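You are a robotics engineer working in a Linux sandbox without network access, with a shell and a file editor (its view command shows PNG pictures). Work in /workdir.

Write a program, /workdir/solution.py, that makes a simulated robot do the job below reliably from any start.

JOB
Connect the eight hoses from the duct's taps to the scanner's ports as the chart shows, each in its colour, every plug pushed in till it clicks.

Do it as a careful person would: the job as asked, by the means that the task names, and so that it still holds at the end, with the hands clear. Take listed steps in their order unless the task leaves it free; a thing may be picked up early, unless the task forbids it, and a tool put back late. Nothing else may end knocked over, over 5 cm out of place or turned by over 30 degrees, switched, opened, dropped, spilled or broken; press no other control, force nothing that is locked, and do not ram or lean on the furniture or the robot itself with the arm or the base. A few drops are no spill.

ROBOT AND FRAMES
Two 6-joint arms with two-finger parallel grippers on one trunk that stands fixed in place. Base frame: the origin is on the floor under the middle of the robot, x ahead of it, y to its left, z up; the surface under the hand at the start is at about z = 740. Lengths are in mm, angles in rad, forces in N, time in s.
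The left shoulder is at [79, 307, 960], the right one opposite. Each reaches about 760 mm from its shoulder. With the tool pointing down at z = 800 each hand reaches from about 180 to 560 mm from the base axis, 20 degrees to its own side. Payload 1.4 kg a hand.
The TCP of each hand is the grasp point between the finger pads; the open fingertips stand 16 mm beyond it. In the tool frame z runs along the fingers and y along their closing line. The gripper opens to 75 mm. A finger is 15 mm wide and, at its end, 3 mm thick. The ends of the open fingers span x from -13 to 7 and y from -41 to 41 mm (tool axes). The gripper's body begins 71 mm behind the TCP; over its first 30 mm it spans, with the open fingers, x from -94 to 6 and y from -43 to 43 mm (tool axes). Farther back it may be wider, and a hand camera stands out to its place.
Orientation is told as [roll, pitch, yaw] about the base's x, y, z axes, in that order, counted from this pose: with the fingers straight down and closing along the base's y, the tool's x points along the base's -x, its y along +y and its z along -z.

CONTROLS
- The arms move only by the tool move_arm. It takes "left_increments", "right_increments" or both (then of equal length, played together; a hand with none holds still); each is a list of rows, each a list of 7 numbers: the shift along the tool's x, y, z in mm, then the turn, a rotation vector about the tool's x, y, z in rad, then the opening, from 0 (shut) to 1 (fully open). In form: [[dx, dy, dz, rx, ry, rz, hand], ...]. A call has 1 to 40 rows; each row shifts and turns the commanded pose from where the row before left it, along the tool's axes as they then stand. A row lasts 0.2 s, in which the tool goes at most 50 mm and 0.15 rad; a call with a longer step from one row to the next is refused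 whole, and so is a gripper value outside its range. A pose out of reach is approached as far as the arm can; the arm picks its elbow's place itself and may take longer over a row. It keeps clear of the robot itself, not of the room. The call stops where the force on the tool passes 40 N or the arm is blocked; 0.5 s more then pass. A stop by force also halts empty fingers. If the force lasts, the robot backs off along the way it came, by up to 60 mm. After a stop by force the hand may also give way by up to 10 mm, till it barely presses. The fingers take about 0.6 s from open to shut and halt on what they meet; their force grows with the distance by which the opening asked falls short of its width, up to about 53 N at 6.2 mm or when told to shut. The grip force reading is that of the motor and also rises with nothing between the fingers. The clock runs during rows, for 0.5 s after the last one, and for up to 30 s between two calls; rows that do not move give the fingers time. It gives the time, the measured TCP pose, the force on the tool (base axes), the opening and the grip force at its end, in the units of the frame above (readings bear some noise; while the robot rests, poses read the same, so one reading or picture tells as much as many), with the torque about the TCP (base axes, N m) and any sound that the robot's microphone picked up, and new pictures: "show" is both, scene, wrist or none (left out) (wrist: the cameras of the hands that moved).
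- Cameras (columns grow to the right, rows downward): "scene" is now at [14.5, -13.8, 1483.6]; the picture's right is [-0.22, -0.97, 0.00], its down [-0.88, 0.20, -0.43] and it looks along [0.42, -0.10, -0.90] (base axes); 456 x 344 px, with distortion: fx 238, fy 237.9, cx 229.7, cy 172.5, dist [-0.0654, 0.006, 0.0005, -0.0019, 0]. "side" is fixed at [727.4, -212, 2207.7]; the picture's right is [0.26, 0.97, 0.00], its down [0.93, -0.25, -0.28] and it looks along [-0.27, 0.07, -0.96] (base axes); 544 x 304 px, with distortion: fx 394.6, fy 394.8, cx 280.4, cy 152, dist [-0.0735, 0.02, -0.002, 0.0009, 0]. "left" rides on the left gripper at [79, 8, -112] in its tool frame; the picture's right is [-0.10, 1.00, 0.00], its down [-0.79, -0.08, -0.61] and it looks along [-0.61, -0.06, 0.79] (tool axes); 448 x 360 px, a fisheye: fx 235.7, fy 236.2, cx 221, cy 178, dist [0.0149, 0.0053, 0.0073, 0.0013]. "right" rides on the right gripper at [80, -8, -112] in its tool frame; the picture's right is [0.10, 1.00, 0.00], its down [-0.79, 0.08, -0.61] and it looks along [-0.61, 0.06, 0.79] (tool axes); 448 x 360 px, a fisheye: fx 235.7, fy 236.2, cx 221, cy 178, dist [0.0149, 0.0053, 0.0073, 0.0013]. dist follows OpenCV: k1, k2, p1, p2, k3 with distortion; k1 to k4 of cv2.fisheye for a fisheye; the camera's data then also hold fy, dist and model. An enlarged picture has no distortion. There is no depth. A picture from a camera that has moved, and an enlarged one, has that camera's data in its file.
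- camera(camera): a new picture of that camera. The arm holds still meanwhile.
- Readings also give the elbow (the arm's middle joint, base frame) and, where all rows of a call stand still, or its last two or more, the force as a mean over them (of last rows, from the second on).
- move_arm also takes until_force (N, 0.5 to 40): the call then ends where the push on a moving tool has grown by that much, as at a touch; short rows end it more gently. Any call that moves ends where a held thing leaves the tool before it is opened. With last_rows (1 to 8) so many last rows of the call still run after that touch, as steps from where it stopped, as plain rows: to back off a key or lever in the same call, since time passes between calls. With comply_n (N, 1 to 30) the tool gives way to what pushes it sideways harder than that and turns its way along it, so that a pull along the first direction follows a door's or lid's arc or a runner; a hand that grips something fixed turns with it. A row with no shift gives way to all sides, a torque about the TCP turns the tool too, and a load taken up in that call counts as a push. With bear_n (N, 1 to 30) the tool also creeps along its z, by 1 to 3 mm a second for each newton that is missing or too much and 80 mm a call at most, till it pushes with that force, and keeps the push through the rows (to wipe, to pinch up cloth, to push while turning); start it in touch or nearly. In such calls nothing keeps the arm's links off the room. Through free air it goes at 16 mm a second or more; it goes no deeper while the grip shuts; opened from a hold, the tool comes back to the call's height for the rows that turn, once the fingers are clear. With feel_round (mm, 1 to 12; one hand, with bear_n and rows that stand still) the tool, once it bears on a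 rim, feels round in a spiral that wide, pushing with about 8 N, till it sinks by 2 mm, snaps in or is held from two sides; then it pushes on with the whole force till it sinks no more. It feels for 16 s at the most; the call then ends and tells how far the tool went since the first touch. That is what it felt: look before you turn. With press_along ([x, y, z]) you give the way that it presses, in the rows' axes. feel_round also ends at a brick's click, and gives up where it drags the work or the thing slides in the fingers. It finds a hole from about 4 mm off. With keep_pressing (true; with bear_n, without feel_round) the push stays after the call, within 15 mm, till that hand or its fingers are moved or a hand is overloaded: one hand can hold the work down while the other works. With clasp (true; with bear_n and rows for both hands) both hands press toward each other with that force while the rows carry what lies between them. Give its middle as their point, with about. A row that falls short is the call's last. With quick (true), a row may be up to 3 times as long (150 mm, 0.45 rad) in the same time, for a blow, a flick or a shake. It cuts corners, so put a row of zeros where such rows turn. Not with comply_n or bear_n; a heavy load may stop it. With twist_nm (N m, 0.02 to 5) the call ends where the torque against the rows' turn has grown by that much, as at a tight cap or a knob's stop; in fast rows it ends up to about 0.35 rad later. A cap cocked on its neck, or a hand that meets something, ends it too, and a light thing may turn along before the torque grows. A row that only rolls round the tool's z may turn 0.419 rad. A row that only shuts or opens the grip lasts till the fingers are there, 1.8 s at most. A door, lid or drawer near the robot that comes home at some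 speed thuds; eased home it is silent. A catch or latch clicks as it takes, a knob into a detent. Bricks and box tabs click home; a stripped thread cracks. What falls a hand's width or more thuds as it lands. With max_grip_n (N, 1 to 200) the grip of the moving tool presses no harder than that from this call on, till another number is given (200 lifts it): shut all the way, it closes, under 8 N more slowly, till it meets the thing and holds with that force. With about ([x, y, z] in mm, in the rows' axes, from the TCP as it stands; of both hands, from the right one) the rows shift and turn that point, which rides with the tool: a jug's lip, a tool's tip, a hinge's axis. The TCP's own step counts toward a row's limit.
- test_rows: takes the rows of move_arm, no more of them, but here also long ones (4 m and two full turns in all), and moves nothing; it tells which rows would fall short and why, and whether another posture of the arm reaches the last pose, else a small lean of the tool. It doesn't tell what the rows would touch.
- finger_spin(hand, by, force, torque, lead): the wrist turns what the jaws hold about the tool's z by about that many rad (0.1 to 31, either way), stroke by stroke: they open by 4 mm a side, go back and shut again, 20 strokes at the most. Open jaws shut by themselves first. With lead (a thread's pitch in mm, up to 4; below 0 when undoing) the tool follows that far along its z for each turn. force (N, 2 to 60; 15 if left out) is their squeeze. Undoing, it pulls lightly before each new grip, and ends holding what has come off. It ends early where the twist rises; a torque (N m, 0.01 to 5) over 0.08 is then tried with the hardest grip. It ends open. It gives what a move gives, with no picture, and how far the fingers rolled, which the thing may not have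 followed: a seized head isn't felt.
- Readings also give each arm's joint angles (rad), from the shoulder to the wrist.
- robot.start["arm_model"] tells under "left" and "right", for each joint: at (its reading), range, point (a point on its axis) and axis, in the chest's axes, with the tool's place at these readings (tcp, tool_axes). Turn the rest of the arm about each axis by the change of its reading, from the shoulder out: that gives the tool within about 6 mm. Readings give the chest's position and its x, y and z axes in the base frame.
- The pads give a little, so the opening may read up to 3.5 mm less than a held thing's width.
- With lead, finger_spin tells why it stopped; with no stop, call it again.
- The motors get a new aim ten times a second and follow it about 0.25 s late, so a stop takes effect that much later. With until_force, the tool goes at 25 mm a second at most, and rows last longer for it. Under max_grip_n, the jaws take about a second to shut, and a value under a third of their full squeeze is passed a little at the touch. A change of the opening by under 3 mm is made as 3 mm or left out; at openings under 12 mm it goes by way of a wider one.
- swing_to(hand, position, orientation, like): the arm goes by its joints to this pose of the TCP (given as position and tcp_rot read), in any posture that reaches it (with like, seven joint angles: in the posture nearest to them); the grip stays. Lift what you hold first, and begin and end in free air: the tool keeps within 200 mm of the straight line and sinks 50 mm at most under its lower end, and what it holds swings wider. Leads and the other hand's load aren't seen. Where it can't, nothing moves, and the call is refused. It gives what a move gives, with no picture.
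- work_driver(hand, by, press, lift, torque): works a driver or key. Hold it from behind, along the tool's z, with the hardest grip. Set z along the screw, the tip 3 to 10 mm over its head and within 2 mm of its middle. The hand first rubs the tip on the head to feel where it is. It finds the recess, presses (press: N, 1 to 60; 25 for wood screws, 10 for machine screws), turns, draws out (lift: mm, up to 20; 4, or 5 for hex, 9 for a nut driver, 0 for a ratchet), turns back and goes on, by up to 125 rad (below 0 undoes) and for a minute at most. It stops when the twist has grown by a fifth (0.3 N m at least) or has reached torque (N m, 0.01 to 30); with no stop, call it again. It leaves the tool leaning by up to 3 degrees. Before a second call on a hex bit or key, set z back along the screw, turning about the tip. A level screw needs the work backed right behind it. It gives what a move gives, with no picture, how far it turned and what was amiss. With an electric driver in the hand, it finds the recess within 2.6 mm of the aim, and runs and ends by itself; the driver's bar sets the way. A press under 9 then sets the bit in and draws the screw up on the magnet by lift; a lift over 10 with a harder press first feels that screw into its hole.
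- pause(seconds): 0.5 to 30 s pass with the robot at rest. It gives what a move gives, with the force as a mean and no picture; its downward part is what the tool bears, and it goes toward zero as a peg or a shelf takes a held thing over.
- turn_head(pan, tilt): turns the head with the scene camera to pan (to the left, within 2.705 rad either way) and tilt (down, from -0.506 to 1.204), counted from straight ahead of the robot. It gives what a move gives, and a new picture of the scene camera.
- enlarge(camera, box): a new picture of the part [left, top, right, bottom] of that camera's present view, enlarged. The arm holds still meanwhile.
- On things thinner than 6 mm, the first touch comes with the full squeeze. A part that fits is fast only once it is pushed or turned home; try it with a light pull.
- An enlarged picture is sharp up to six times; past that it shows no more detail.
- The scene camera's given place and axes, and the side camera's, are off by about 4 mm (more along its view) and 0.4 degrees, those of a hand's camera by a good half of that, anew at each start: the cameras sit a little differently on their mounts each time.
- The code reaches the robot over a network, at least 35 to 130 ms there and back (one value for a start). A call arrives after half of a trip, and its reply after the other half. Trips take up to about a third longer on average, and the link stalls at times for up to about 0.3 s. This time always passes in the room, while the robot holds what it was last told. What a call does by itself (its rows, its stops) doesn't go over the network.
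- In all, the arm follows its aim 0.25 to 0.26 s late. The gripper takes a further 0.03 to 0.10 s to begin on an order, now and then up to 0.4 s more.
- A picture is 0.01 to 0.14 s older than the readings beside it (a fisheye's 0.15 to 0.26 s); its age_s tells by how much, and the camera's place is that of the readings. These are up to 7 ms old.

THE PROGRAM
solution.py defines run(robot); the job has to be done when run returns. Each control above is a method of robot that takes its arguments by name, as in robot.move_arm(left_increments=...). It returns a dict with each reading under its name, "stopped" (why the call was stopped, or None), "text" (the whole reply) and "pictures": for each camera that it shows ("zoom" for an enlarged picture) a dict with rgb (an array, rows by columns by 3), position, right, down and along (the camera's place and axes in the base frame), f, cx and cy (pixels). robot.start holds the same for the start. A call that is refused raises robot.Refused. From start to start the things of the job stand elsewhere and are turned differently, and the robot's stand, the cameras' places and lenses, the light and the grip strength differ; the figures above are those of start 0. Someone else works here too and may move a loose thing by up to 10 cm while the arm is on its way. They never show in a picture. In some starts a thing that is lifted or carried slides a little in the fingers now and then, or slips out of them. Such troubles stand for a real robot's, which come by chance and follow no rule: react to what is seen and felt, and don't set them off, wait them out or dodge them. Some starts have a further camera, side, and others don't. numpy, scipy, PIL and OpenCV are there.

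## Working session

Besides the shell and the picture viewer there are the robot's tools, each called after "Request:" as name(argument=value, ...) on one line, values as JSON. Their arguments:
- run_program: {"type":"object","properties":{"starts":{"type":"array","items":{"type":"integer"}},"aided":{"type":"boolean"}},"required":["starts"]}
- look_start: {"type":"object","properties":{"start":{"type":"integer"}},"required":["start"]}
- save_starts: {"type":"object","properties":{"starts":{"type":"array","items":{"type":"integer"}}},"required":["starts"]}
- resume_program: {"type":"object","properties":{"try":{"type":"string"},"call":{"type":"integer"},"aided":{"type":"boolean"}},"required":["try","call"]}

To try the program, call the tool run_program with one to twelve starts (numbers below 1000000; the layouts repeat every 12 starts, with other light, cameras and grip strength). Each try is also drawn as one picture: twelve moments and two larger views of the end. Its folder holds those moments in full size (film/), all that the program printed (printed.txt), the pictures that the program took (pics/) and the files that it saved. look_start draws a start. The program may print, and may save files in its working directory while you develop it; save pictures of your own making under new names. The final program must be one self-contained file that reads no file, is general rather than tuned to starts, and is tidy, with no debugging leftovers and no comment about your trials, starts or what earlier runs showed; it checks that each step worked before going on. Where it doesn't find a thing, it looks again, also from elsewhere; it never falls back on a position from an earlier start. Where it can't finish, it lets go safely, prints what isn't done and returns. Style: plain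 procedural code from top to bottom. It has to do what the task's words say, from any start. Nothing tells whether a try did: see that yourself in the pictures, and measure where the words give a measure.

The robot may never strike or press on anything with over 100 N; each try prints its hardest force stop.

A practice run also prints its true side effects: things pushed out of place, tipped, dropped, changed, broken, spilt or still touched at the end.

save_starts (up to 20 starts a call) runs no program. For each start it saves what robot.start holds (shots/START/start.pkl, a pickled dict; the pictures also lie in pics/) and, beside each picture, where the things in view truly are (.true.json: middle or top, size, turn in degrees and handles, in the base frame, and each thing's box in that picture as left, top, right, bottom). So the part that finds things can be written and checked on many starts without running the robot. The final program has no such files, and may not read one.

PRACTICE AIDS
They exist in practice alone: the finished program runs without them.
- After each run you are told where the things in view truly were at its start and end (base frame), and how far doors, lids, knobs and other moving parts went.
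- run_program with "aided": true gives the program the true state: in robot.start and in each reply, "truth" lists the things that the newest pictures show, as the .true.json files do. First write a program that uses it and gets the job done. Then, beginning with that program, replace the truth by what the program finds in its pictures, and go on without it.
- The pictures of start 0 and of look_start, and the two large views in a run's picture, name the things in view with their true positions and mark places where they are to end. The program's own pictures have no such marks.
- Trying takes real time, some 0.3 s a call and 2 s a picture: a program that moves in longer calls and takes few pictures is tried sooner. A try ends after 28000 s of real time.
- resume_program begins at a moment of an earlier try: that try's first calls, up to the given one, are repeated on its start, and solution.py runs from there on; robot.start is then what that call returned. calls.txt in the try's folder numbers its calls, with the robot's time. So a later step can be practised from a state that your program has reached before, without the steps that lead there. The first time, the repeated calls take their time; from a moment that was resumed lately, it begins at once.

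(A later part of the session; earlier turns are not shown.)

```bash
cd /workdir; cat src/p7_table.py
```

```text
# ---------------------------------------------------------------- hoses on the table

def box(x, y, z):
    return np.array(list(itertools.product(x, y, z)), float)


def arches():
    """Boxes, in the rig's frame, round the hoses that are already connected."""
    return [box((-12, 180), (min(TAPS[tap][1], PORTS[port][1]) - 12, max(TAPS[tap][1], PORTS[port][1]) + 12), (40, 195))
            for tap, port, _ in STATE["done"]]


SCANNER, DUCT = box((-48, 20), (-180, 180), (0, 42)), box((120, 200), (-238, 238), (0, 110))
CHART = box((265, 420), (-222, 222), (0, 350))
CAMERA = box((67, 95), (-20, 20), (-128, -100))
FINGERTIP = np.array([-1.0, 0.0, 16.0])


def gripper(opening):
    """Points on the wedge-shaped fingers and on the gripper's body, in the tool's frame."""
    fingers = [box((back, 5), (-opening / 2 - thick, opening / 2 + thick), (z,))
               for back, thick, z in ((-8, 3, 16), (-30, 10, -8), (-52, 17, -31), (-92, 26, -55))]
    return np.vstack([*fingers, box((-94, -45, 6), (-43, 0, 43), (-80,)), box((-74, -14), (-30, 30), (-120, -170))])


def reaches(hand, position, axes, room=0.08):
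    """Whether the hand gets to a pose with room to spare in its joints, clear of the robot's platform."""
    points = placed((position, axes), np.vstack([gripper(20), STATE["mount"][hand][1]]))
    points[-1, 0] -= 27
    on_platform = (points[:, 0] < 165) & (abs(points[:, 1]) < 450) & (points[:, 2] < 915)
    return slack(hand, position, axes) >= room and not on_platform.any()


def clears_rig(position, axes, margin):
    """Whether the open hand can come straight down to a pose and stay so far (mm) from the rig."""
    origin, rig_axes = STATE["frame"]["scanner"]
    local = (placed((position, axes), np.vstack([gripper(32), CAMERA])) - origin) @ rig_axes
    local = np.vstack([local, local + 35 * UP, local + 70 * UP])
    return not any(((local > solid.min(0) - margin) & (local < solid.max(0) + margin)).all(axis=1).any()
                   for solid in (SCANNER, DUCT, CHART, *arches()))


def is_free(hand, position, axes):
    """Whether the hand can come down to a pose, even if that turns out to lie a little farther off."""
    farther = position + 12 * level(arm_bearing(hand, position))
    return (reaches(hand, position, axes) and clears_rig(position, axes, 6)
            and all(reaches(hand, farther + height * UP, axes, 0.02) for height in (0, 70)))


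def beside_rig(hand, distance, x=0.0, z=LYING):
    """The place that lies so far to a hand's side of the rig's middle, x beyond the port row and at height z."""
    return placed(STATE["frame"]["scanner"], (x, SIDE[hand] * distance, 0)) * (1, 1, 0) + z * UP


def top_view(rgb, eye, bounds, colour):
    """A picture of these bounds of the table, one pixel to the mm, with its share of a hose colour outside the rig."""
    view = {"rgb": rgb, "share": colour_share(rgb, colour, 1), "position": eye, "right": (0, 1, 0), "down": (1, 0, 0),
            "along": (0, 0, -1), "f": eye[2] - LYING, "cx": eye[1] - bounds[2], "cy": eye[0] - bounds[0]}
    for solid in (box((132, 184), (-199, 199), (70, 110)), CHART, *arches()) if eye[2] > 1300 else ():
        outline = cv2.convexHull(project(view, placed(STATE["frame"]["scanner"], solid)).astype(np.int32))
        cv2.fillConvexPoly(view["share"], outline, 0)
    return view


def on_table(view, pixel):
    return view["position"] + (pixel[1] - view["cy"], pixel[0] - view["cx"], -view["f"])


def survey(hand, colour):
    """The head camera's view of the table on a hand's side of the rig."""
    bounds = (150, 790, *np.sort(np.round([beside_rig(hand, 110)[1], beside_rig(hand, 640)[1]])))
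    eye = turn_head(np.arctan2(np.mean(bounds[2:]), 400), 0.95)["position"]
    return top_view(head_view(grid(bounds, 1, LYING), 2, 2), eye, bounds, colour)


def failures_near(point):
    return sum(np.linalg.norm(point[:2] - place[:2]) < 30 for place in STATE["failed at"])


def grasp_pose(plug, skew, lean):
    """The tool pose that takes a lying plug, leaning (degrees) toward its pin."""
    axes = tool_axes(np.degrees(np.arctan2(-plug[1][1, 0], -plug[1][0, 0])) + skew, -lean)
    return plug[0] - axes @ TABLE_GRIP, axes


def best_plug(hand, view):
    """The lying plug that is easiest to take, as (cost, plug, skew of the hand); None if none can be taken."""
    thick = cv2.morphologyEx(view["share"], cv2.MORPH_OPEN, disc(9))
    lanes = np.vstack([grid((-24, 12, 11, 22), 1, -4), grid((-24, 12, -22, -11), 1, -4)])
    choices = []
    for (plug, misfit), skew in itertools.product(lying_plugs(view, [3, 3, 0.01, 0.01, 0.01, 15]), (0, -6, 6, -12, 12)):
        if is_free(hand, *grasp_pose(plug, skew, 35)):
            beside = sample(view["share"], project(view, placed(plug, lanes))).mean()
            behind = placed((plug[0], turn(UP * np.radians(skew)) @ plug[1]), grid((-130, -30, -45, 45), 1, 0))
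            under_hand = sample(thick, project(view, behind)).sum() / 330
            cost = 25 * beside + 3 * under_hand + 8 * misfit + (skew / 12)**2 + 2.5 * failures_near(plug[0])
            choices.append((cost, plug, skew))
    dev_choices(hand, view, choices)  # DEV
    return min(choices, key=lambda choice: choice[0], default=None)


def come_over(hand, tool, height):
    """Brings the open hand to this height over a pose on the table, from above."""
    lifts = [lift for lift in (60, 30, 0) if not lift or slack(hand, tool[0] + UP * (height + lift), tool[1]) > 0.03]
    carry({hand: (tool[0] + UP * (height + lifts[0]), tool[1])})
    carry({hand: (tool[0] + UP * height, tool[1])}, 120)


def find_lying(hand, colour, expected, reach):
    """A lying plug as the hand's camera sees it, within reach (mm) of where it is expected."""
    pic = close_up(hand, expected[0], reach + 24)
    found = [(np.linalg.norm((plug[0] - expected[0])[:2]), plug)
             for plug, _ in lying_plugs(coloured(pic, colour, expected[0]), [4, 4, 5, 4, 4, 15])
             if angle_between(plug[1][:, 0], expected[1][:, 0]) < 30]
    distance, plug = min(found, key=lambda item: item[0], default=(np.inf, None))
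    if distance > reach:
        raise Trouble("the plug is not where it was seen")
    quality = 0  # DEV
    if reach < 20:
        plug, quality = sharpened(pic, plug)
    dev_plug("lying", hand, pic, plug, 0, quality)  # DEV
    return plug


def touch_down(hand, tool):
    """Lowers a hand slowly to a pose at which it may meet the table; the lag of its joints then says nothing of their sag."""
    sag = STATE["sag"][hand]
    move({hand: tool}, 45)
    STATE["sag"][hand] = sag


def pick_plug(hand, colour, plug, skew):
    """Takes a lying plug, looking at it again on the way down. If the hand's heel rests on something, it leans less."""
    STATE["opening"][hand] = 27 / 75
    lean, pin_angle = 35, 55.0
    come_over(hand, grasp_pose(plug, skew, lean), 70)
    plug = find_lying(hand, colour, plug, 34)
    for tries in range(4):
        position, axes = grasp_pose(plug, skew, lean)
        if not clears_rig(position, axes, -4):
            raise Trouble("the plug lies too near the rig")
        carry({hand: (position + 20 * UP, axes)}, 100)
        if tries:
            touch_down(hand, (position, axes))
        plug = find_lying(hand, colour, plug, 14)
        off, pin = pose(hand)[1].T @ (plug[0] - pose(hand)[0]) - TABLE_GRIP, pose(hand)[1].T @ plug[1][:, 0]
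        if abs(off @ PIN_WAY) < 3.2 and abs(off[1]) < 5 and off @ SIGHT < 3.3:
            return close_on(hand, plug)
        if tries and off @ SIGHT >= 3.3:
            pin_angle += 3
        lean = np.clip(lean + np.degrees(np.arctan2(pin[0], pin[2])) - pin_angle, 28, 39)
        while lean > 33 and not reaches(hand, *grasp_pose(plug, skew, lean), 0.04):
            lean -= 1
    raise Trouble("the fingers do not get down to the plug")


def hold_up(hand, colour):
    """Lifts a hose by its plug clear of the table, beside the rig, with the hose swinging round in front of the hand."""
    carry({hand: rise(hand, pose(hand)[0][2] + 110)}, 100)
    inspect(hand, colour)
    x, y, _ = pose(hand)[0]
    y = SIDE[hand] * max(SIDE[hand] * y, SIDE[hand] * beside_rig(hand, 330)[1])
    carry({hand: in_line(hand, (np.clip(x, 340, 440), y, 1060), 30)})
    carry({hand: in_line(hand, (430, y, SHOWING_HEIGHT - 10), 60, 90 * SIDE[hand])})


def hose_pieces(view):
    """Short straight pieces of hose in a view of the table: how crowded each is, its middle and its bearing."""
    scores = []
    for bearing in range(0, 180, 15):
        along, across, _ = abs(np.moveaxis(grid((-28, 28, -28, 28), 1, 0) @ turn(UP * np.radians(bearing)), -1, 0))
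        line, lanes = (along < 9) & (across < 1.8), (along < 12) & (across > 7) & (across < 22)
        scores.append(cv2.filter2D(view["share"], -1, line / line.sum() - 3 * lanes / lanes.sum()))
    score, bearings = np.max(scores, axis=0), 15 * np.argmax(scores, axis=0)
    pieces = []
    for row, column in sorted(np.argwhere(score > 0.4), key=lambda cell: -score[tuple(cell)]):
        middle = on_table(view, (column, row))
        if all(np.linalg.norm(middle - piece[1]) > 9 for piece in pieces):
            pieces.append((1 - score[row, column], middle, bearings[row, column]))
    return pieces


def best_pinch(hand, view):
    """The best way to take a hose itself, close behind a plug: its cost, the place, the tool's axes and the way to the plug."""
    plugs = [on_table(view, pixel) for pixel, _ in lumps(view["share"], 5.5)]
    choices = []
    for (crowding, middle, bearing), turned in itertools.product(hose_pieces(view), (0, 180)):
        way = level(bearing + turned)
        from_plug = min([abs(np.linalg.norm(plug - middle) - 85) / 35 + angle_between(plug - middle, way) / 20
                         for plug in plugs] + [4])
        cost = 3 * crowding + from_plug + 2 * failures_near(middle)
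        for back, skew, tilt in itertools.product((0, 180), (0, -15, 15, -30, 30), (10, -10, 25, 38, 48)):
            choices.append((cost + (skew / 25)**2 + abs(tilt - 10) / 30, middle, bearing + turned + back + skew, tilt, way))
    for cost, middle, heading, tilt, way in sorted(choices, key=lambda choice: choice[0]):
        axes = tool_axes(heading, tilt)
        if is_free(hand, middle - 14 * UP - axes @ FINGERTIP, axes):
            dev_pinch(view, middle, heading, tilt, cost)  # DEV
            return cost, middle, axes, way
    return None


def pinch_hose(hand, colour, middle, axes):
    """Takes a hose itself, with the fingertips resting lightly on the table."""
    STATE["opening"][hand] = 30 / 75
    come_over(hand, (middle - axes @ FINGERTIP, axes), 45)
    bounds = np.round(np.repeat(middle[:2], 2)) + (-50, 50, -50, 50)
    pic = close_up(hand, middle, 55)
    view = top_view(sample(pic["rgb"], project(pic, grid(bounds, 1, LYING))), pic["position"], bounds, colour)
    pieces = [piece[1] for piece in hose_pieces(view) if abs(level(piece[2]) @ axes[:, 1]) < 0.75]
    if not pieces or min(np.linalg.norm(piece - middle) for piece in pieces) > 25:
        raise Trouble("the hose is not where it was seen")
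    middle = min(pieces, key=lambda piece: np.linalg.norm(piece - middle))
    carry({hand: (middle + 8 * UP - axes @ FINGERTIP, axes)}, 80)
    touch_down(hand, (middle - 20 * UP - axes @ FINGERTIP, axes))
    grip(hand, 0)
    log("pinched", reading(hand, "grip_width"), placed(pose(hand), FINGERTIP) - middle)  # DEV
    carry({hand: rise(hand, pose(hand)[0][2] + 40)}, 100)
    if not grips(hand):
        raise Trouble("the fingers did not close on the hose")


def bend_side(view, middle, way):
    """1 if the hose that is taken here bends round to the left of the way to its plug, else -1."""
    labels = cv2.connectedComponents((view["share"] > 0.5).astype(np.uint8))[1]
    own = (labels == labels[tuple(np.round(project(view, middle)).astype(int)[::-1])]).astype(np.float32)
    behind = grid((-100, -10, -50, 50), 1, 0)
    seen = sample(own, project(view, placed((middle, plug_axes(way, UP)), behind)))
    return 1 if (seen * behind[..., 1]).sum() > 0 else -1


def crosswise(hand, place, plug_ahead):
    """A pose at this place that holds a pinched hose square to the arm, the plug beside the fingers pointing inward."""
    sign = -1 if plug_ahead else 1
    poses = [(place, tool_axes(arm_bearing(hand, place) + sign * SIDE[hand] * turned, sign * tilt))
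             for turned in (88, 70, 50) for tilt in (10, 25, 0, 40)]
    return next((tool for tool in poses if reaches(hand, *tool)), in_line(hand, place, 55))


def lay_down(hand, x=30, plug_ahead=False, bend=0):
    """Lays the hose that a hand holds beside the rig, going sideways as it does so in order to spread the two ends.

    A hose that is still low down is first drawn out from the rig.
    """
    STATE["held"].pop(hand, None)
    aside = SIDE[hand] * bend
    first = beside_rig(hand, 400, x, 850) if pose(hand)[0][2] < 850 else beside_rig(hand, 350, x, 1220)
    for place in (first, beside_rig(hand, 390, x + 70 * aside, 990), beside_rig(hand, 430, x - 50 * aside, 778)):
        move({hand: crosswise(hand, place, plug_ahead)}, 140)
    grip(hand, 45)
    move({hand: rise(hand, 900)})


def free_lane(hand, view):
    """How far beyond the port row a hose is best laid down."""
    def cost(x):
        middle = beside_rig(hand, 400, x)
        lane = middle + grid((-80, 80, -100, 100), 1, 0)
        return sample(view["share"], project(view, lane)).sum() + 6 * abs(middle[0] - 370)
    return min(range(-20, 161, 20), key=cost)


def pick_up(near, colour):
    """Picks a hose of this colour up by a plug or, if no plug lies well, lays a hose anew."""
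    park(*SIDE)
    for hand in (near, OTHER[near]):
        view = survey(hand, colour)
        plug = best_plug(hand, view)
        pinch = best_pinch(hand, view) if plug is None or plug[0] > 4 else None
        if pinch is not None and (plug is None or pinch[0] + 3 < plug[0]):
            _, middle, axes, way = pinch
            STATE["failed at"].append(middle)
            pinch_hose(hand, colour, middle, axes)
            lay_down(hand, free_lane(hand, view), way @ axes[:, 0] < 0, bend_side(view, middle, way))
            return
        if plug is not None:
            STATE["failed at"].append(plug[1][0])
            pick_plug(hand, colour, *plug[1:])
            hold_up(hand, colour)
            STATE["failed at"].clear()
            return
    raise Trouble(f"no {colour} hose can be taken")
```

```bash
cd /workdir; cat src/p8_insert.py src/dev.py
```

```text
# ---------------------------------------------------------------- pushing plugs home

def plug_tip(hand):
    return placed(held_plug(hand), TIP)


def upright(hand, heading, tip, normal=UP):
    """The tool pose that puts the held plug's tip at this place, its pin against normal and the hand toward heading."""
    held = STATE["held"][hand]
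    axes = plug_axes(-normal, level(heading)) @ plug_axes(held[1][:, 0], SIGHT).T
    return tip - axes @ placed(held, TIP), axes


def expected_hole(hand, name):
    """Where a hand will find a hole by its own readings, which differ from the head camera's."""
    place, axes = hole_frame(name)
    return place + STATE["hole offset"][hand], axes


def pushing(hand, q, force):
    """How far the commands have to lead these joint angles for the held plug's tip to push with this force (N)."""
    tip = placed(arm_pose(hand, q), placed(STATE["held"][hand], TIP))
    return jacobian(hand, q, tip).T @ force / 1000 / STIFFNESS


def pressing(hand, q, normal, force):
    """The lead that presses the pin into its hole with this force; None if there is no room for it.

    The push slants forward, and outward if need be, as the command of the soft arm has to stay clear of the robot.
    """
    forward = arm_pose(hand, q)[1][:, 2] * (1, 1, 0)
    for extra in (0, 0.06, 0.12, 0.18):
        lead = pushing(hand, q, force * ((0.37 + 0.75 * extra) * forward + 0.7 * extra * level(0) - normal))
        if all(reaches(hand, *arm_pose(hand, q + share * lead), 0.02) for share in (0.5, 1)):
            return lead
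    return None


def best_heading(hand, name, place):
    """The heading (degrees) nearest to the arm's own in which a hand stays clear of the hoses and has room to press."""
    inward = -SIDE[hand]
    wanted = inward * arm_bearing(hand, place)
    if name in TAPS:
        hoses = [(tap, port) for tap, port, _ in STATE["chart"] if -inward * (TAPS[name] - TAPS[tap])[1] >= 0]
        beyond = max(-inward * (0.45 * TAPS[tap] + 0.55 * PORTS[port] - TAPS[name])[1] for tap, port in hoses)
        wanted = max(wanted, np.degrees(np.arctan2(beyond + 72, 92)))
    else:
        wanted = np.clip(wanted, 10, 42)
    for force, widest in ((34, 80 if name in TAPS else 50), (15, 80), (0, 80)):
        for heading in sorted(range(0, widest + 1, 2), key=lambda heading: abs(heading - wanted)):
            low, high = (upright(hand, inward * heading, place + UP * height) for height in (-8, 60))
            if reaches(hand, *low) and reaches(hand, *high) and pressing(hand, arm_joints(hand, *low), UP, force) is not None:
                return inward * heading
    raise Trouble(f"hole {name} is out of reach")


def hover(hand, name, height):
    """The pose with the held plug's tip at this height over a hole."""
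    place = expected_hole(hand, name)[0]
    return upright(hand, best_heading(hand, name, place), place + UP * height)


def find_hole(hand, name):
    """The frame of a hole as the camera of the hand above it sees it."""
    expected = expected_hole(hand, name)
    pic = close_up(hand, expected[0], 85)
    fits = [fit_hole(pic, name, frame, held_plug(hand), [8, 8, 8, 5, 5, 5], (2.5, 1.2))
            for frame in search_hole(pic, name, expected)[:3]]
    hole, score = max(fits, key=lambda fit: fit[1])
    dev_hole("find", hand, name, pic, hole, score)  # DEV
    if score < 0.6:
        raise Trouble(f"hole {name} is not in view")
    STATE["hole offset"][hand] = hole[0] - hole_frame(name)[0]
    return hole


def watch_hole(hand, name, colour, hole):
    """Measures anew how the plug sits in the fingers and where the hole is; None if the hole doesn't show.

    From low down the plate's distance can't be judged, so there it is taken from the arm's readings.
    """
    pic = close_up(hand, [hole[0], placed(held_plug(hand), -0.4 * TIP)], 30)
    inspect(hand, colour, pic)
    spread = [3, 3, 2, 1, 1, 1] if (pic["position"] - hole[0]) @ hole[1][:, 2] > 42 else [3, 3, 0.01, 0.4, 0.4, 0.1]
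    seen, score = fit_hole(pic, name, hole, held_plug(hand), spread, (2.5, 1.2, 0.6))
    dev_hole("watch", hand, name, pic, seen, score)  # DEV
    return seen if score > 0.45 else None


def landing(hand, hole):
    """How far ahead and left of the hole the tip lands if the shoulder lowers it, and its height over the plate.

    Also gives how each of the three changes with the joints (mm per rad).
    """
    q, tip, normal = joints(hand), plug_tip(hand), hole[1][:, 2]
    left = level(np.degrees(q[0]) + 90)
    rates = jacobian(hand, q, tip)
    ahead = unit(np.cross(left, normal))
    ways = np.array([ahead - normal * (ahead @ rates[:, 1]) / (normal @ rates[:, 1]), np.cross(normal, ahead), normal])
    return ways @ (tip - hole[0]), ways @ rates


def depth_in(hand, hole):
    """How deep the pin is in the hole, from where the camera's line of sight to the hole passes the pin."""
    eye, (middle, axes) = hand_camera(hand)["position"], held_plug(hand)
    return TIP[0] - np.linalg.lstsq(np.column_stack([axes[:, 0], eye - hole[0]]), eye - middle, rcond=None)[0][0]


def nudge(hand, joint, change):
    """Turns one joint a little while the others stay where their friction holds them."""
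    before, way = joints(hand), np.eye(6)[joint] * np.sign(change)
    aim = np.where(way, before + change + STATE["sag"][hand] + way * FRICTION, STATE["aim"][hand])
    play({hand: [aim, aim]})
    note_sag(hand, before, way)
    log("  nudge", joint, round(1000 * change, 1), "got", np.round(1000 * (joints(hand) - before), 1))  # DEV


def planar_steps(hand):
    """The joint steps that take the tip 1 mm forward, 1 mm down, or pitch the hand about it by 1 degree."""
    q = joints(hand)
    rates = jacobian(hand, q, plug_tip(hand))[:, 1:4]
    return np.pad(np.linalg.inv([level(np.degrees(q[0])) @ rates, -rates[2], np.degrees([1, 1, 1])]).T, ((0, 0), (1, 2)))


def line_up(hand, name, colour, heading, hole, short, aside):
    """Brings the tip just over the plate, about so many mm short and left of the hole; None if it fails."""
    for tries in range(12):
        (ahead, left, height), rates = landing(hand, hole)
        normal = hole[1][:, 2]
        lean = angle_between(held_plug(hand)[1][:, 0], -normal)
        if not (tries and -4.5 < ahead + short < 1.5 and abs(left) < 5 and 2.5 < height < 10 and lean < 2.5):
            goal = hole[0] + normal * (6.5 if tries else 20) - short * level(np.degrees(joints(hand)[0]))
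            carry({hand: upright(hand, heading, goal, normal)}, 60)
        elif abs(left - aside) > 0.6 + 0.07 * tries:
            nudge(hand, 4, (aside - left) / rates[1, 4])
        else:
            return hole
        hole = watch_hole(hand, name, colour, hole)
        if hole is None:
            break
    return None


def slide_in(hand, hole, beyond):
    """Sets the tip down and slides it forward under a light load till it drops or is beyond mm past the hole."""
    (_, _, height), rates = landing(hand, hole)
    forward = planar_steps(hand)[0]
    load = pushing(hand, joints(hand), -2 * hole[1][:, 2])
    start = STATE["aim"][hand].copy()
    start[1] = joints(hand)[1] + STATE["sag"][hand][1] + FRICTION[1] - height / rates[2, 1]
    play({hand: [start, start, start + 0.6 * load, start + load]})
    for way in np.arange(2, 19, 1.5):
        ahead, _, height = landing(hand, hole)[0]
        log("   slide", way, landing(hand, hole)[0].round(1))  # DEV
        if height < -3.2 or ahead > beyond:
            break
        play({hand: [start + load + forward * way]})
    rest = joints(hand) + STATE["sag"][hand]
    play({hand: [rest + share * load for share in (1.5, 2.5, 2.5, 1.2, 1.2)]})


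def is_in(hand, hole):
    """Whether the pin is in the hole's mouth at least."""
    _, left, height = landing(hand, hole)[0]
    return depth_in(hand, hole) > 2.0 and height < -1.8 and abs(left) < 3


def enter(hand, name, colour):
    """Puts the held plug's pin into a hole as far as it slides freely; returns the hole's frame."""
    sag = STATE["sag"][hand]
    for short, aside, beyond in ((0, 0, 2), (1.5, 0, 4), (1, 1.2, 3), (1, -1.2, 3), (4, 0, 6), (2, 2.2, 4), (2, -2.2, 4)):
        inspect(hand, colour)
        if grip_fault(hand) > 1.15:
            raise Trouble("the plug has shifted in the fingers")
        hole = find_hole(hand, name)
        hole = line_up(hand, name, colour, best_heading(hand, name, hole[0]), hole, short, aside)
        if hole is not None:
            dev_try(hand, name, hole)  # DEV
            slide_in(hand, hole, beyond)
            hole = watch_hole(hand, name, colour, hole)
            log("ENTER", hand, name, aside, hole and depth_in(hand, hole), hole and is_in(hand, hole))  # DEV
        if hole is not None and is_in(hand, hole):
            return hole
        STATE["sag"][hand] = sag
        carry({hand: rise(hand, pose(hand)[0][2] + 50)}, 60)
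    raise Trouble(f"the pin does not find hole {name}")


def press(hand, normal, force):
    """Pushes the pin along its hole, rocking it a little, with as much of this force (N) as there is room for.

    Returns that force, and whether the plug clicked.
    """
    rest = joints(hand) + STATE["sag"][hand]
    for force in range(force, 0, -2):
        lead = pressing(hand, rest, normal, force)
        if lead is not None:
            rock = 2.5 * planar_steps(hand)[2]
            leads = [lead / 2, lead, lead + rock, lead - rock, lead + rock, lead - rock, lead / 2, lead / 30, lead / 30]
            log("  press", force)  # DEV
            return force, "snap" in play({hand: [np.clip(rest + lead, LOW, HIGH) for lead in leads]}, quick=True)["text"]
    return 0, False


def relax(*hands, opening):
    """Opens the fingers (mm) round plugs that stand in their holes, with the arms pushing no longer."""
    for hand in hands:
        STATE["held"].pop(hand, None)
        STATE["opening"][hand] = opening / 75
    play({hand: [joints(hand) + STATE["sag"][hand]] * 3 for hand in hands})
    for hand in hands:
        STATE["aim"][hand] = joints(hand) + STATE["sag"][hand]


def grip_steeply(hand, colour, hole):
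    """Takes a plug that stands in its hole anew, from higher up, where the wrist can push harder; returns the hole's frame."""
    plug, depth, facing = held_plug(hand), depth_in(hand, hole), unit(pose(hand)[1][:, 2] * (1, 1, 0))
    relax(hand, opening=27)
    for tries in range(4):
        axes = plug_axes(plug[1][:, 0], facing) @ plug_axes(STEEP_WAY, SIGHT).T
        carry({hand: (plug[0] - axes @ STEEP_GRIP, axes)}, 70)
        pic = close_up(hand, placed(plug, [0.7 * TIP, -0.8 * TIP]), 14)
        plug, misfit = fit_plug(coloured(pic, colour, plug[0]), [plug], [5, 5, 3, 0.1, 1, 1])
        plug, quality = sharpened(pic, plug)
        dev_plug("standing", hand, pic, plug, misfit, quality)  # DEV
        if misfit > 0.4:
            raise Trouble("the plug does not show in its hole")
        if (abs(pose(hand)[1].T @ (plug[0] - pose(hand)[0]) - STEEP_GRIP) < (2.5, 3, 3)).all():
            break
    close_on(hand, plug)
    inspect(hand, colour)
    return placed(held_plug(hand), TIP - (depth, 0, 0)), hole[1]


def seat(hand, name, colour, hole):
    """Pushes an entered plug till it clicks, first as it is held and then, if need be, in a steeper grip."""
    for steep, forces in ((False, (28, 34, 40)), (True, (32, 38, 44, 50)), (True, (44, 50, 50))):
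        if steep:
            hole = grip_steeply(hand, colour, hole)
        for force in forces:
            pushed, clicked = press(hand, hole[1][:, 2], force)
            if not clicked:
                hole = watch_hole(hand, name, colour, hole) or hole
                log("  depth", depth_in(hand, hole))  # DEV
            if clicked or depth_in(hand, hole) > 12.1:
                log("SEAT", hand, name, "%d%s%s" % (pushed, "s" * steep, "?" * (not clicked)))  # DEV
                return
            if not steep and depth_in(hand, hole) < 5.5 and pushed > 20:
                carry({hand: rise(hand, pose(hand)[0][2] + 50)}, 60)
                hole = enter(hand, name, colour)
            elif not steep and depth_in(hand, hole) >= 5.5 and (pushed < force or grip_fault(hand) > 1.3):
                break
    raise Trouble(f"the plug does not click into hole {name}")


def let_go(*hands):
    """Opens the fingers round their plugs and draws them back."""
    relax(*hands, opening=26)
    goals = {}
    for hand in hands:
        position, axes = pose(hand)
        ways = [UP * 20 - back * axes @ SIGHT for back in (36, 24, 12)]
        goals[hand] = position + next((way for way in ways if reaches(hand, position + way, axes, 0.02)), UP * 20), axes
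    move(goals, 100)
import pickle, time, base64, zlib
np.set_printoptions(precision=2, suppress=True, linewidth=200)
_OUT = open("out.txt", "w"); _LOG = []; _N = [0]
def log(*a):
    print('%4d %6.1f' % (_N[0], LINK["readings"]["t"]), *[round(float(x), 3) if isinstance(x, (float, np.floating)) else x for x in a], file=_OUT, flush=True)
def dev_call(c, kw, r):
    _N[0] += 1
    extra = [l for l in r['text'].split('\n') if not l.startswith(('t:', 'left_', 'right_', 'chest', 'head', 'left joints', 'right joints', 'stops so far'))]
    if c not in ('enlarge', 'camera', 'turn_head') and extra: log('  !!', c, str(extra)[:260])
    if 'truth' in r: LINK['truth'] = r['truth']
def dev_move(h, goal):
    p, R = pose(h); e = p - goal[0]
    if VERBOSE > 1 or np.linalg.norm(e) > 9: log('  move', h[0], np.round(goal[0]), 'err', e.round(1), np.degrees(turn_vector(R @ goal[1].T)).round(1), 'sag', np.round(1000 * STATE['sag'][h]).astype(int), 'F', reading(h, 'force'))
def dev_keep(name, *data):
    pickle.dump(data, open('%s_%04d.pkl' % (name, _N[0]), 'wb'))
def dev_image(name, im):
    cv2.imwrite('%04d_%s.jpg' % (_N[0], name), np.ascontiguousarray(np.clip(im, 0, 255).astype(np.uint8)[..., ::-1]))
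def dev_checkpoint():
    open('state_%04d.bin' % _N[0], 'wb').write(zlib.compress(pickle.dumps(STATE))); log('checkpoint')
def dev_restore(robot):
    if RESUME is None: return False
    LINK.update(robot=robot, readings=robot.start); STATE.update(pickle.loads(zlib.decompress(base64.b64decode(RESUME[1])))); _N[0] = RESUME[0]
    return True
def true_plugs():
    out = []
    for t in LINK.get('truth', []):
        if 'plug' in t['name']:
            a, b = np.radians(t['yaw'] + 90), np.radians(t['tilt']); d = np.array([np.cos(a) * np.sin(b), np.sin(a) * np.sin(b), -np.cos(b)])
            out.append((np.array(t['centre'], float) - 2.75 * d, d))
    return out
VERBOSE = False
RESUME = None
def dev_plug(kind, hand, pic, plug, misfit, quality):
    p, R = pose(hand); a = R.T @ plug[1][:, 0]; m = R.T @ (plug[0] - p); z = plug[1].T @ R[:, 1]
    txt = 'pin %.1f y %.1f dep %.1f th %.1f side %.1f roll %.0f mis %.2f q %.2f' % (m @ PIN_WAY, m[1], m @ SIGHT, np.degrees(np.arctan2(a[0], a[2])), np.degrees(a[1]), (np.degrees(np.arctan2(z[2], z[1])) + 30) % 60 - 30, misfit, quality)
    log(kind, hand[0], plug[0].round(0), txt, 'w', reading(hand, 'grip_width')); dev_image(kind, overlay(pic, [plug], text='%d %s' % (_N[0], kind)))
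def dev_choices(hand, pic, choices):
    best = {}
    for c in sorted(choices, key=lambda c: c[0]): best.setdefault(id(c[1]), c)
    log('choices', ' '.join('(%.0f %.0f b%.0f s%d: %.1f)' % (*c[1][0][:2], np.degrees(np.arctan2(c[1][1][1, 0], c[1][1][0, 0])) % 360, c[2], c[0]) for c in best.values())); dev_image('table', overlay(pic, [c[1] for c in best.values()])[::-1, ::-1])
def dev_pinch(view, middle, heading, tilt, cost):
    im = overlay(view); u = project(view, [middle + 16 * level(heading + 90), middle - 16 * level(heading + 90), middle, middle + 25 * level(heading)]).astype(int)
    cv2.line(im, tuple(u[0]), tuple(u[1]), (0, 160, 0), 2); cv2.line(im, tuple(u[2]), tuple(u[3]), (0, 0, 0), 1)
    log('hose at', middle.round(), heading, tilt, cost); dev_image('table', im[::-1, ::-1])
def overlay(pic, plugs=(), hole=None, name=None, text=''):
    im = np.clip(pic['rgb'], 0, 255).astype(np.uint8); im = np.ascontiguousarray((255 * (im / 255.) ** 0.7).astype(np.uint8))
    for pl in plugs:
        for part in (BODY, COLLAR, PIN, CONE):
            u = project(pic, placed(pl, part)).astype(np.float32)
            cv2.polylines(im, [np.clip(cv2.convexHull(u) * 16, -1e6, 1e6).astype(np.int32)], True, (0, 255, 0), 1, cv2.LINE_8, 4)
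    if hole is not None:
        for n in PLATES[plate_of(name)][0]:
            u = project(pic, placed(hole, prism([(0, 4.1)], 16)[:, [1, 2, 0]] + HOLES[n] - HOLES[name]))
            if abs(u).max() < 2000: cv2.polylines(im, [(u * 16).astype(np.int32)], True, (255, 255, 0), 1, cv2.LINE_8, 4)
    cv2.putText(im, text, (4, im.shape[0] - 6), 0, 0.6, (255, 0, 255), 2)
    return im
def dev_hole(kind, hand, name, pic, hole, score):
    (a, l, h), _ = landing(hand, hole); e = hole_frame(name); v = unit((hole[0] - pic['position']) * (1, 1, 0)); d = plug_tip(hand) - hole[0]
    pin = hole[1].T @ held_plug(hand)[1][:, 0]; m = STATE['held'][hand]
    log(kind, hand[0], name, 's %.2f' % score, 'ahead %.1f left %.1f h %.1f' % (a, l, h), 'view %.1f %.1f' % (d @ v, d @ np.cross(UP, v)), 'lean %.1f' % np.degrees(np.arccos(-pin[2])),
        *(('off', (hole[0] - e[0]).round(1), np.degrees(turn_vector(hole[1] @ e[1].T)).round(1)) if kind == 'find' else ('held', placed(m, TIP).round(1))))
    if VERBOSE: dev_keep(kind, {**pic, 'rgb': np.clip(pic['rgb'], 0, 255).astype(np.uint8)}, held_plug(hand), hole, name, hand)
    dev_image(kind, overlay(pic, [held_plug(hand)], hole, name, '%d %s %s' % (_N[0], kind, name)))
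def dev_try(hand, name, hole):
    (a, l, h), _ = landing(hand, hole); v = unit((hole[0] - hand_camera(hand)['position']) * (1, 1, 0)); b = np.degrees(joints(hand)[0])
    STATE['try'] = 'ahead %.1f left %.1f h %.1f skew %.0f cam %.0f' % (a, l, h, np.degrees(np.arctan2(v[1], v[0])) - b, (hand_camera(hand)['position'] - hole[0])[2]); log('TRY', hand[0], name, STATE['try'])
```

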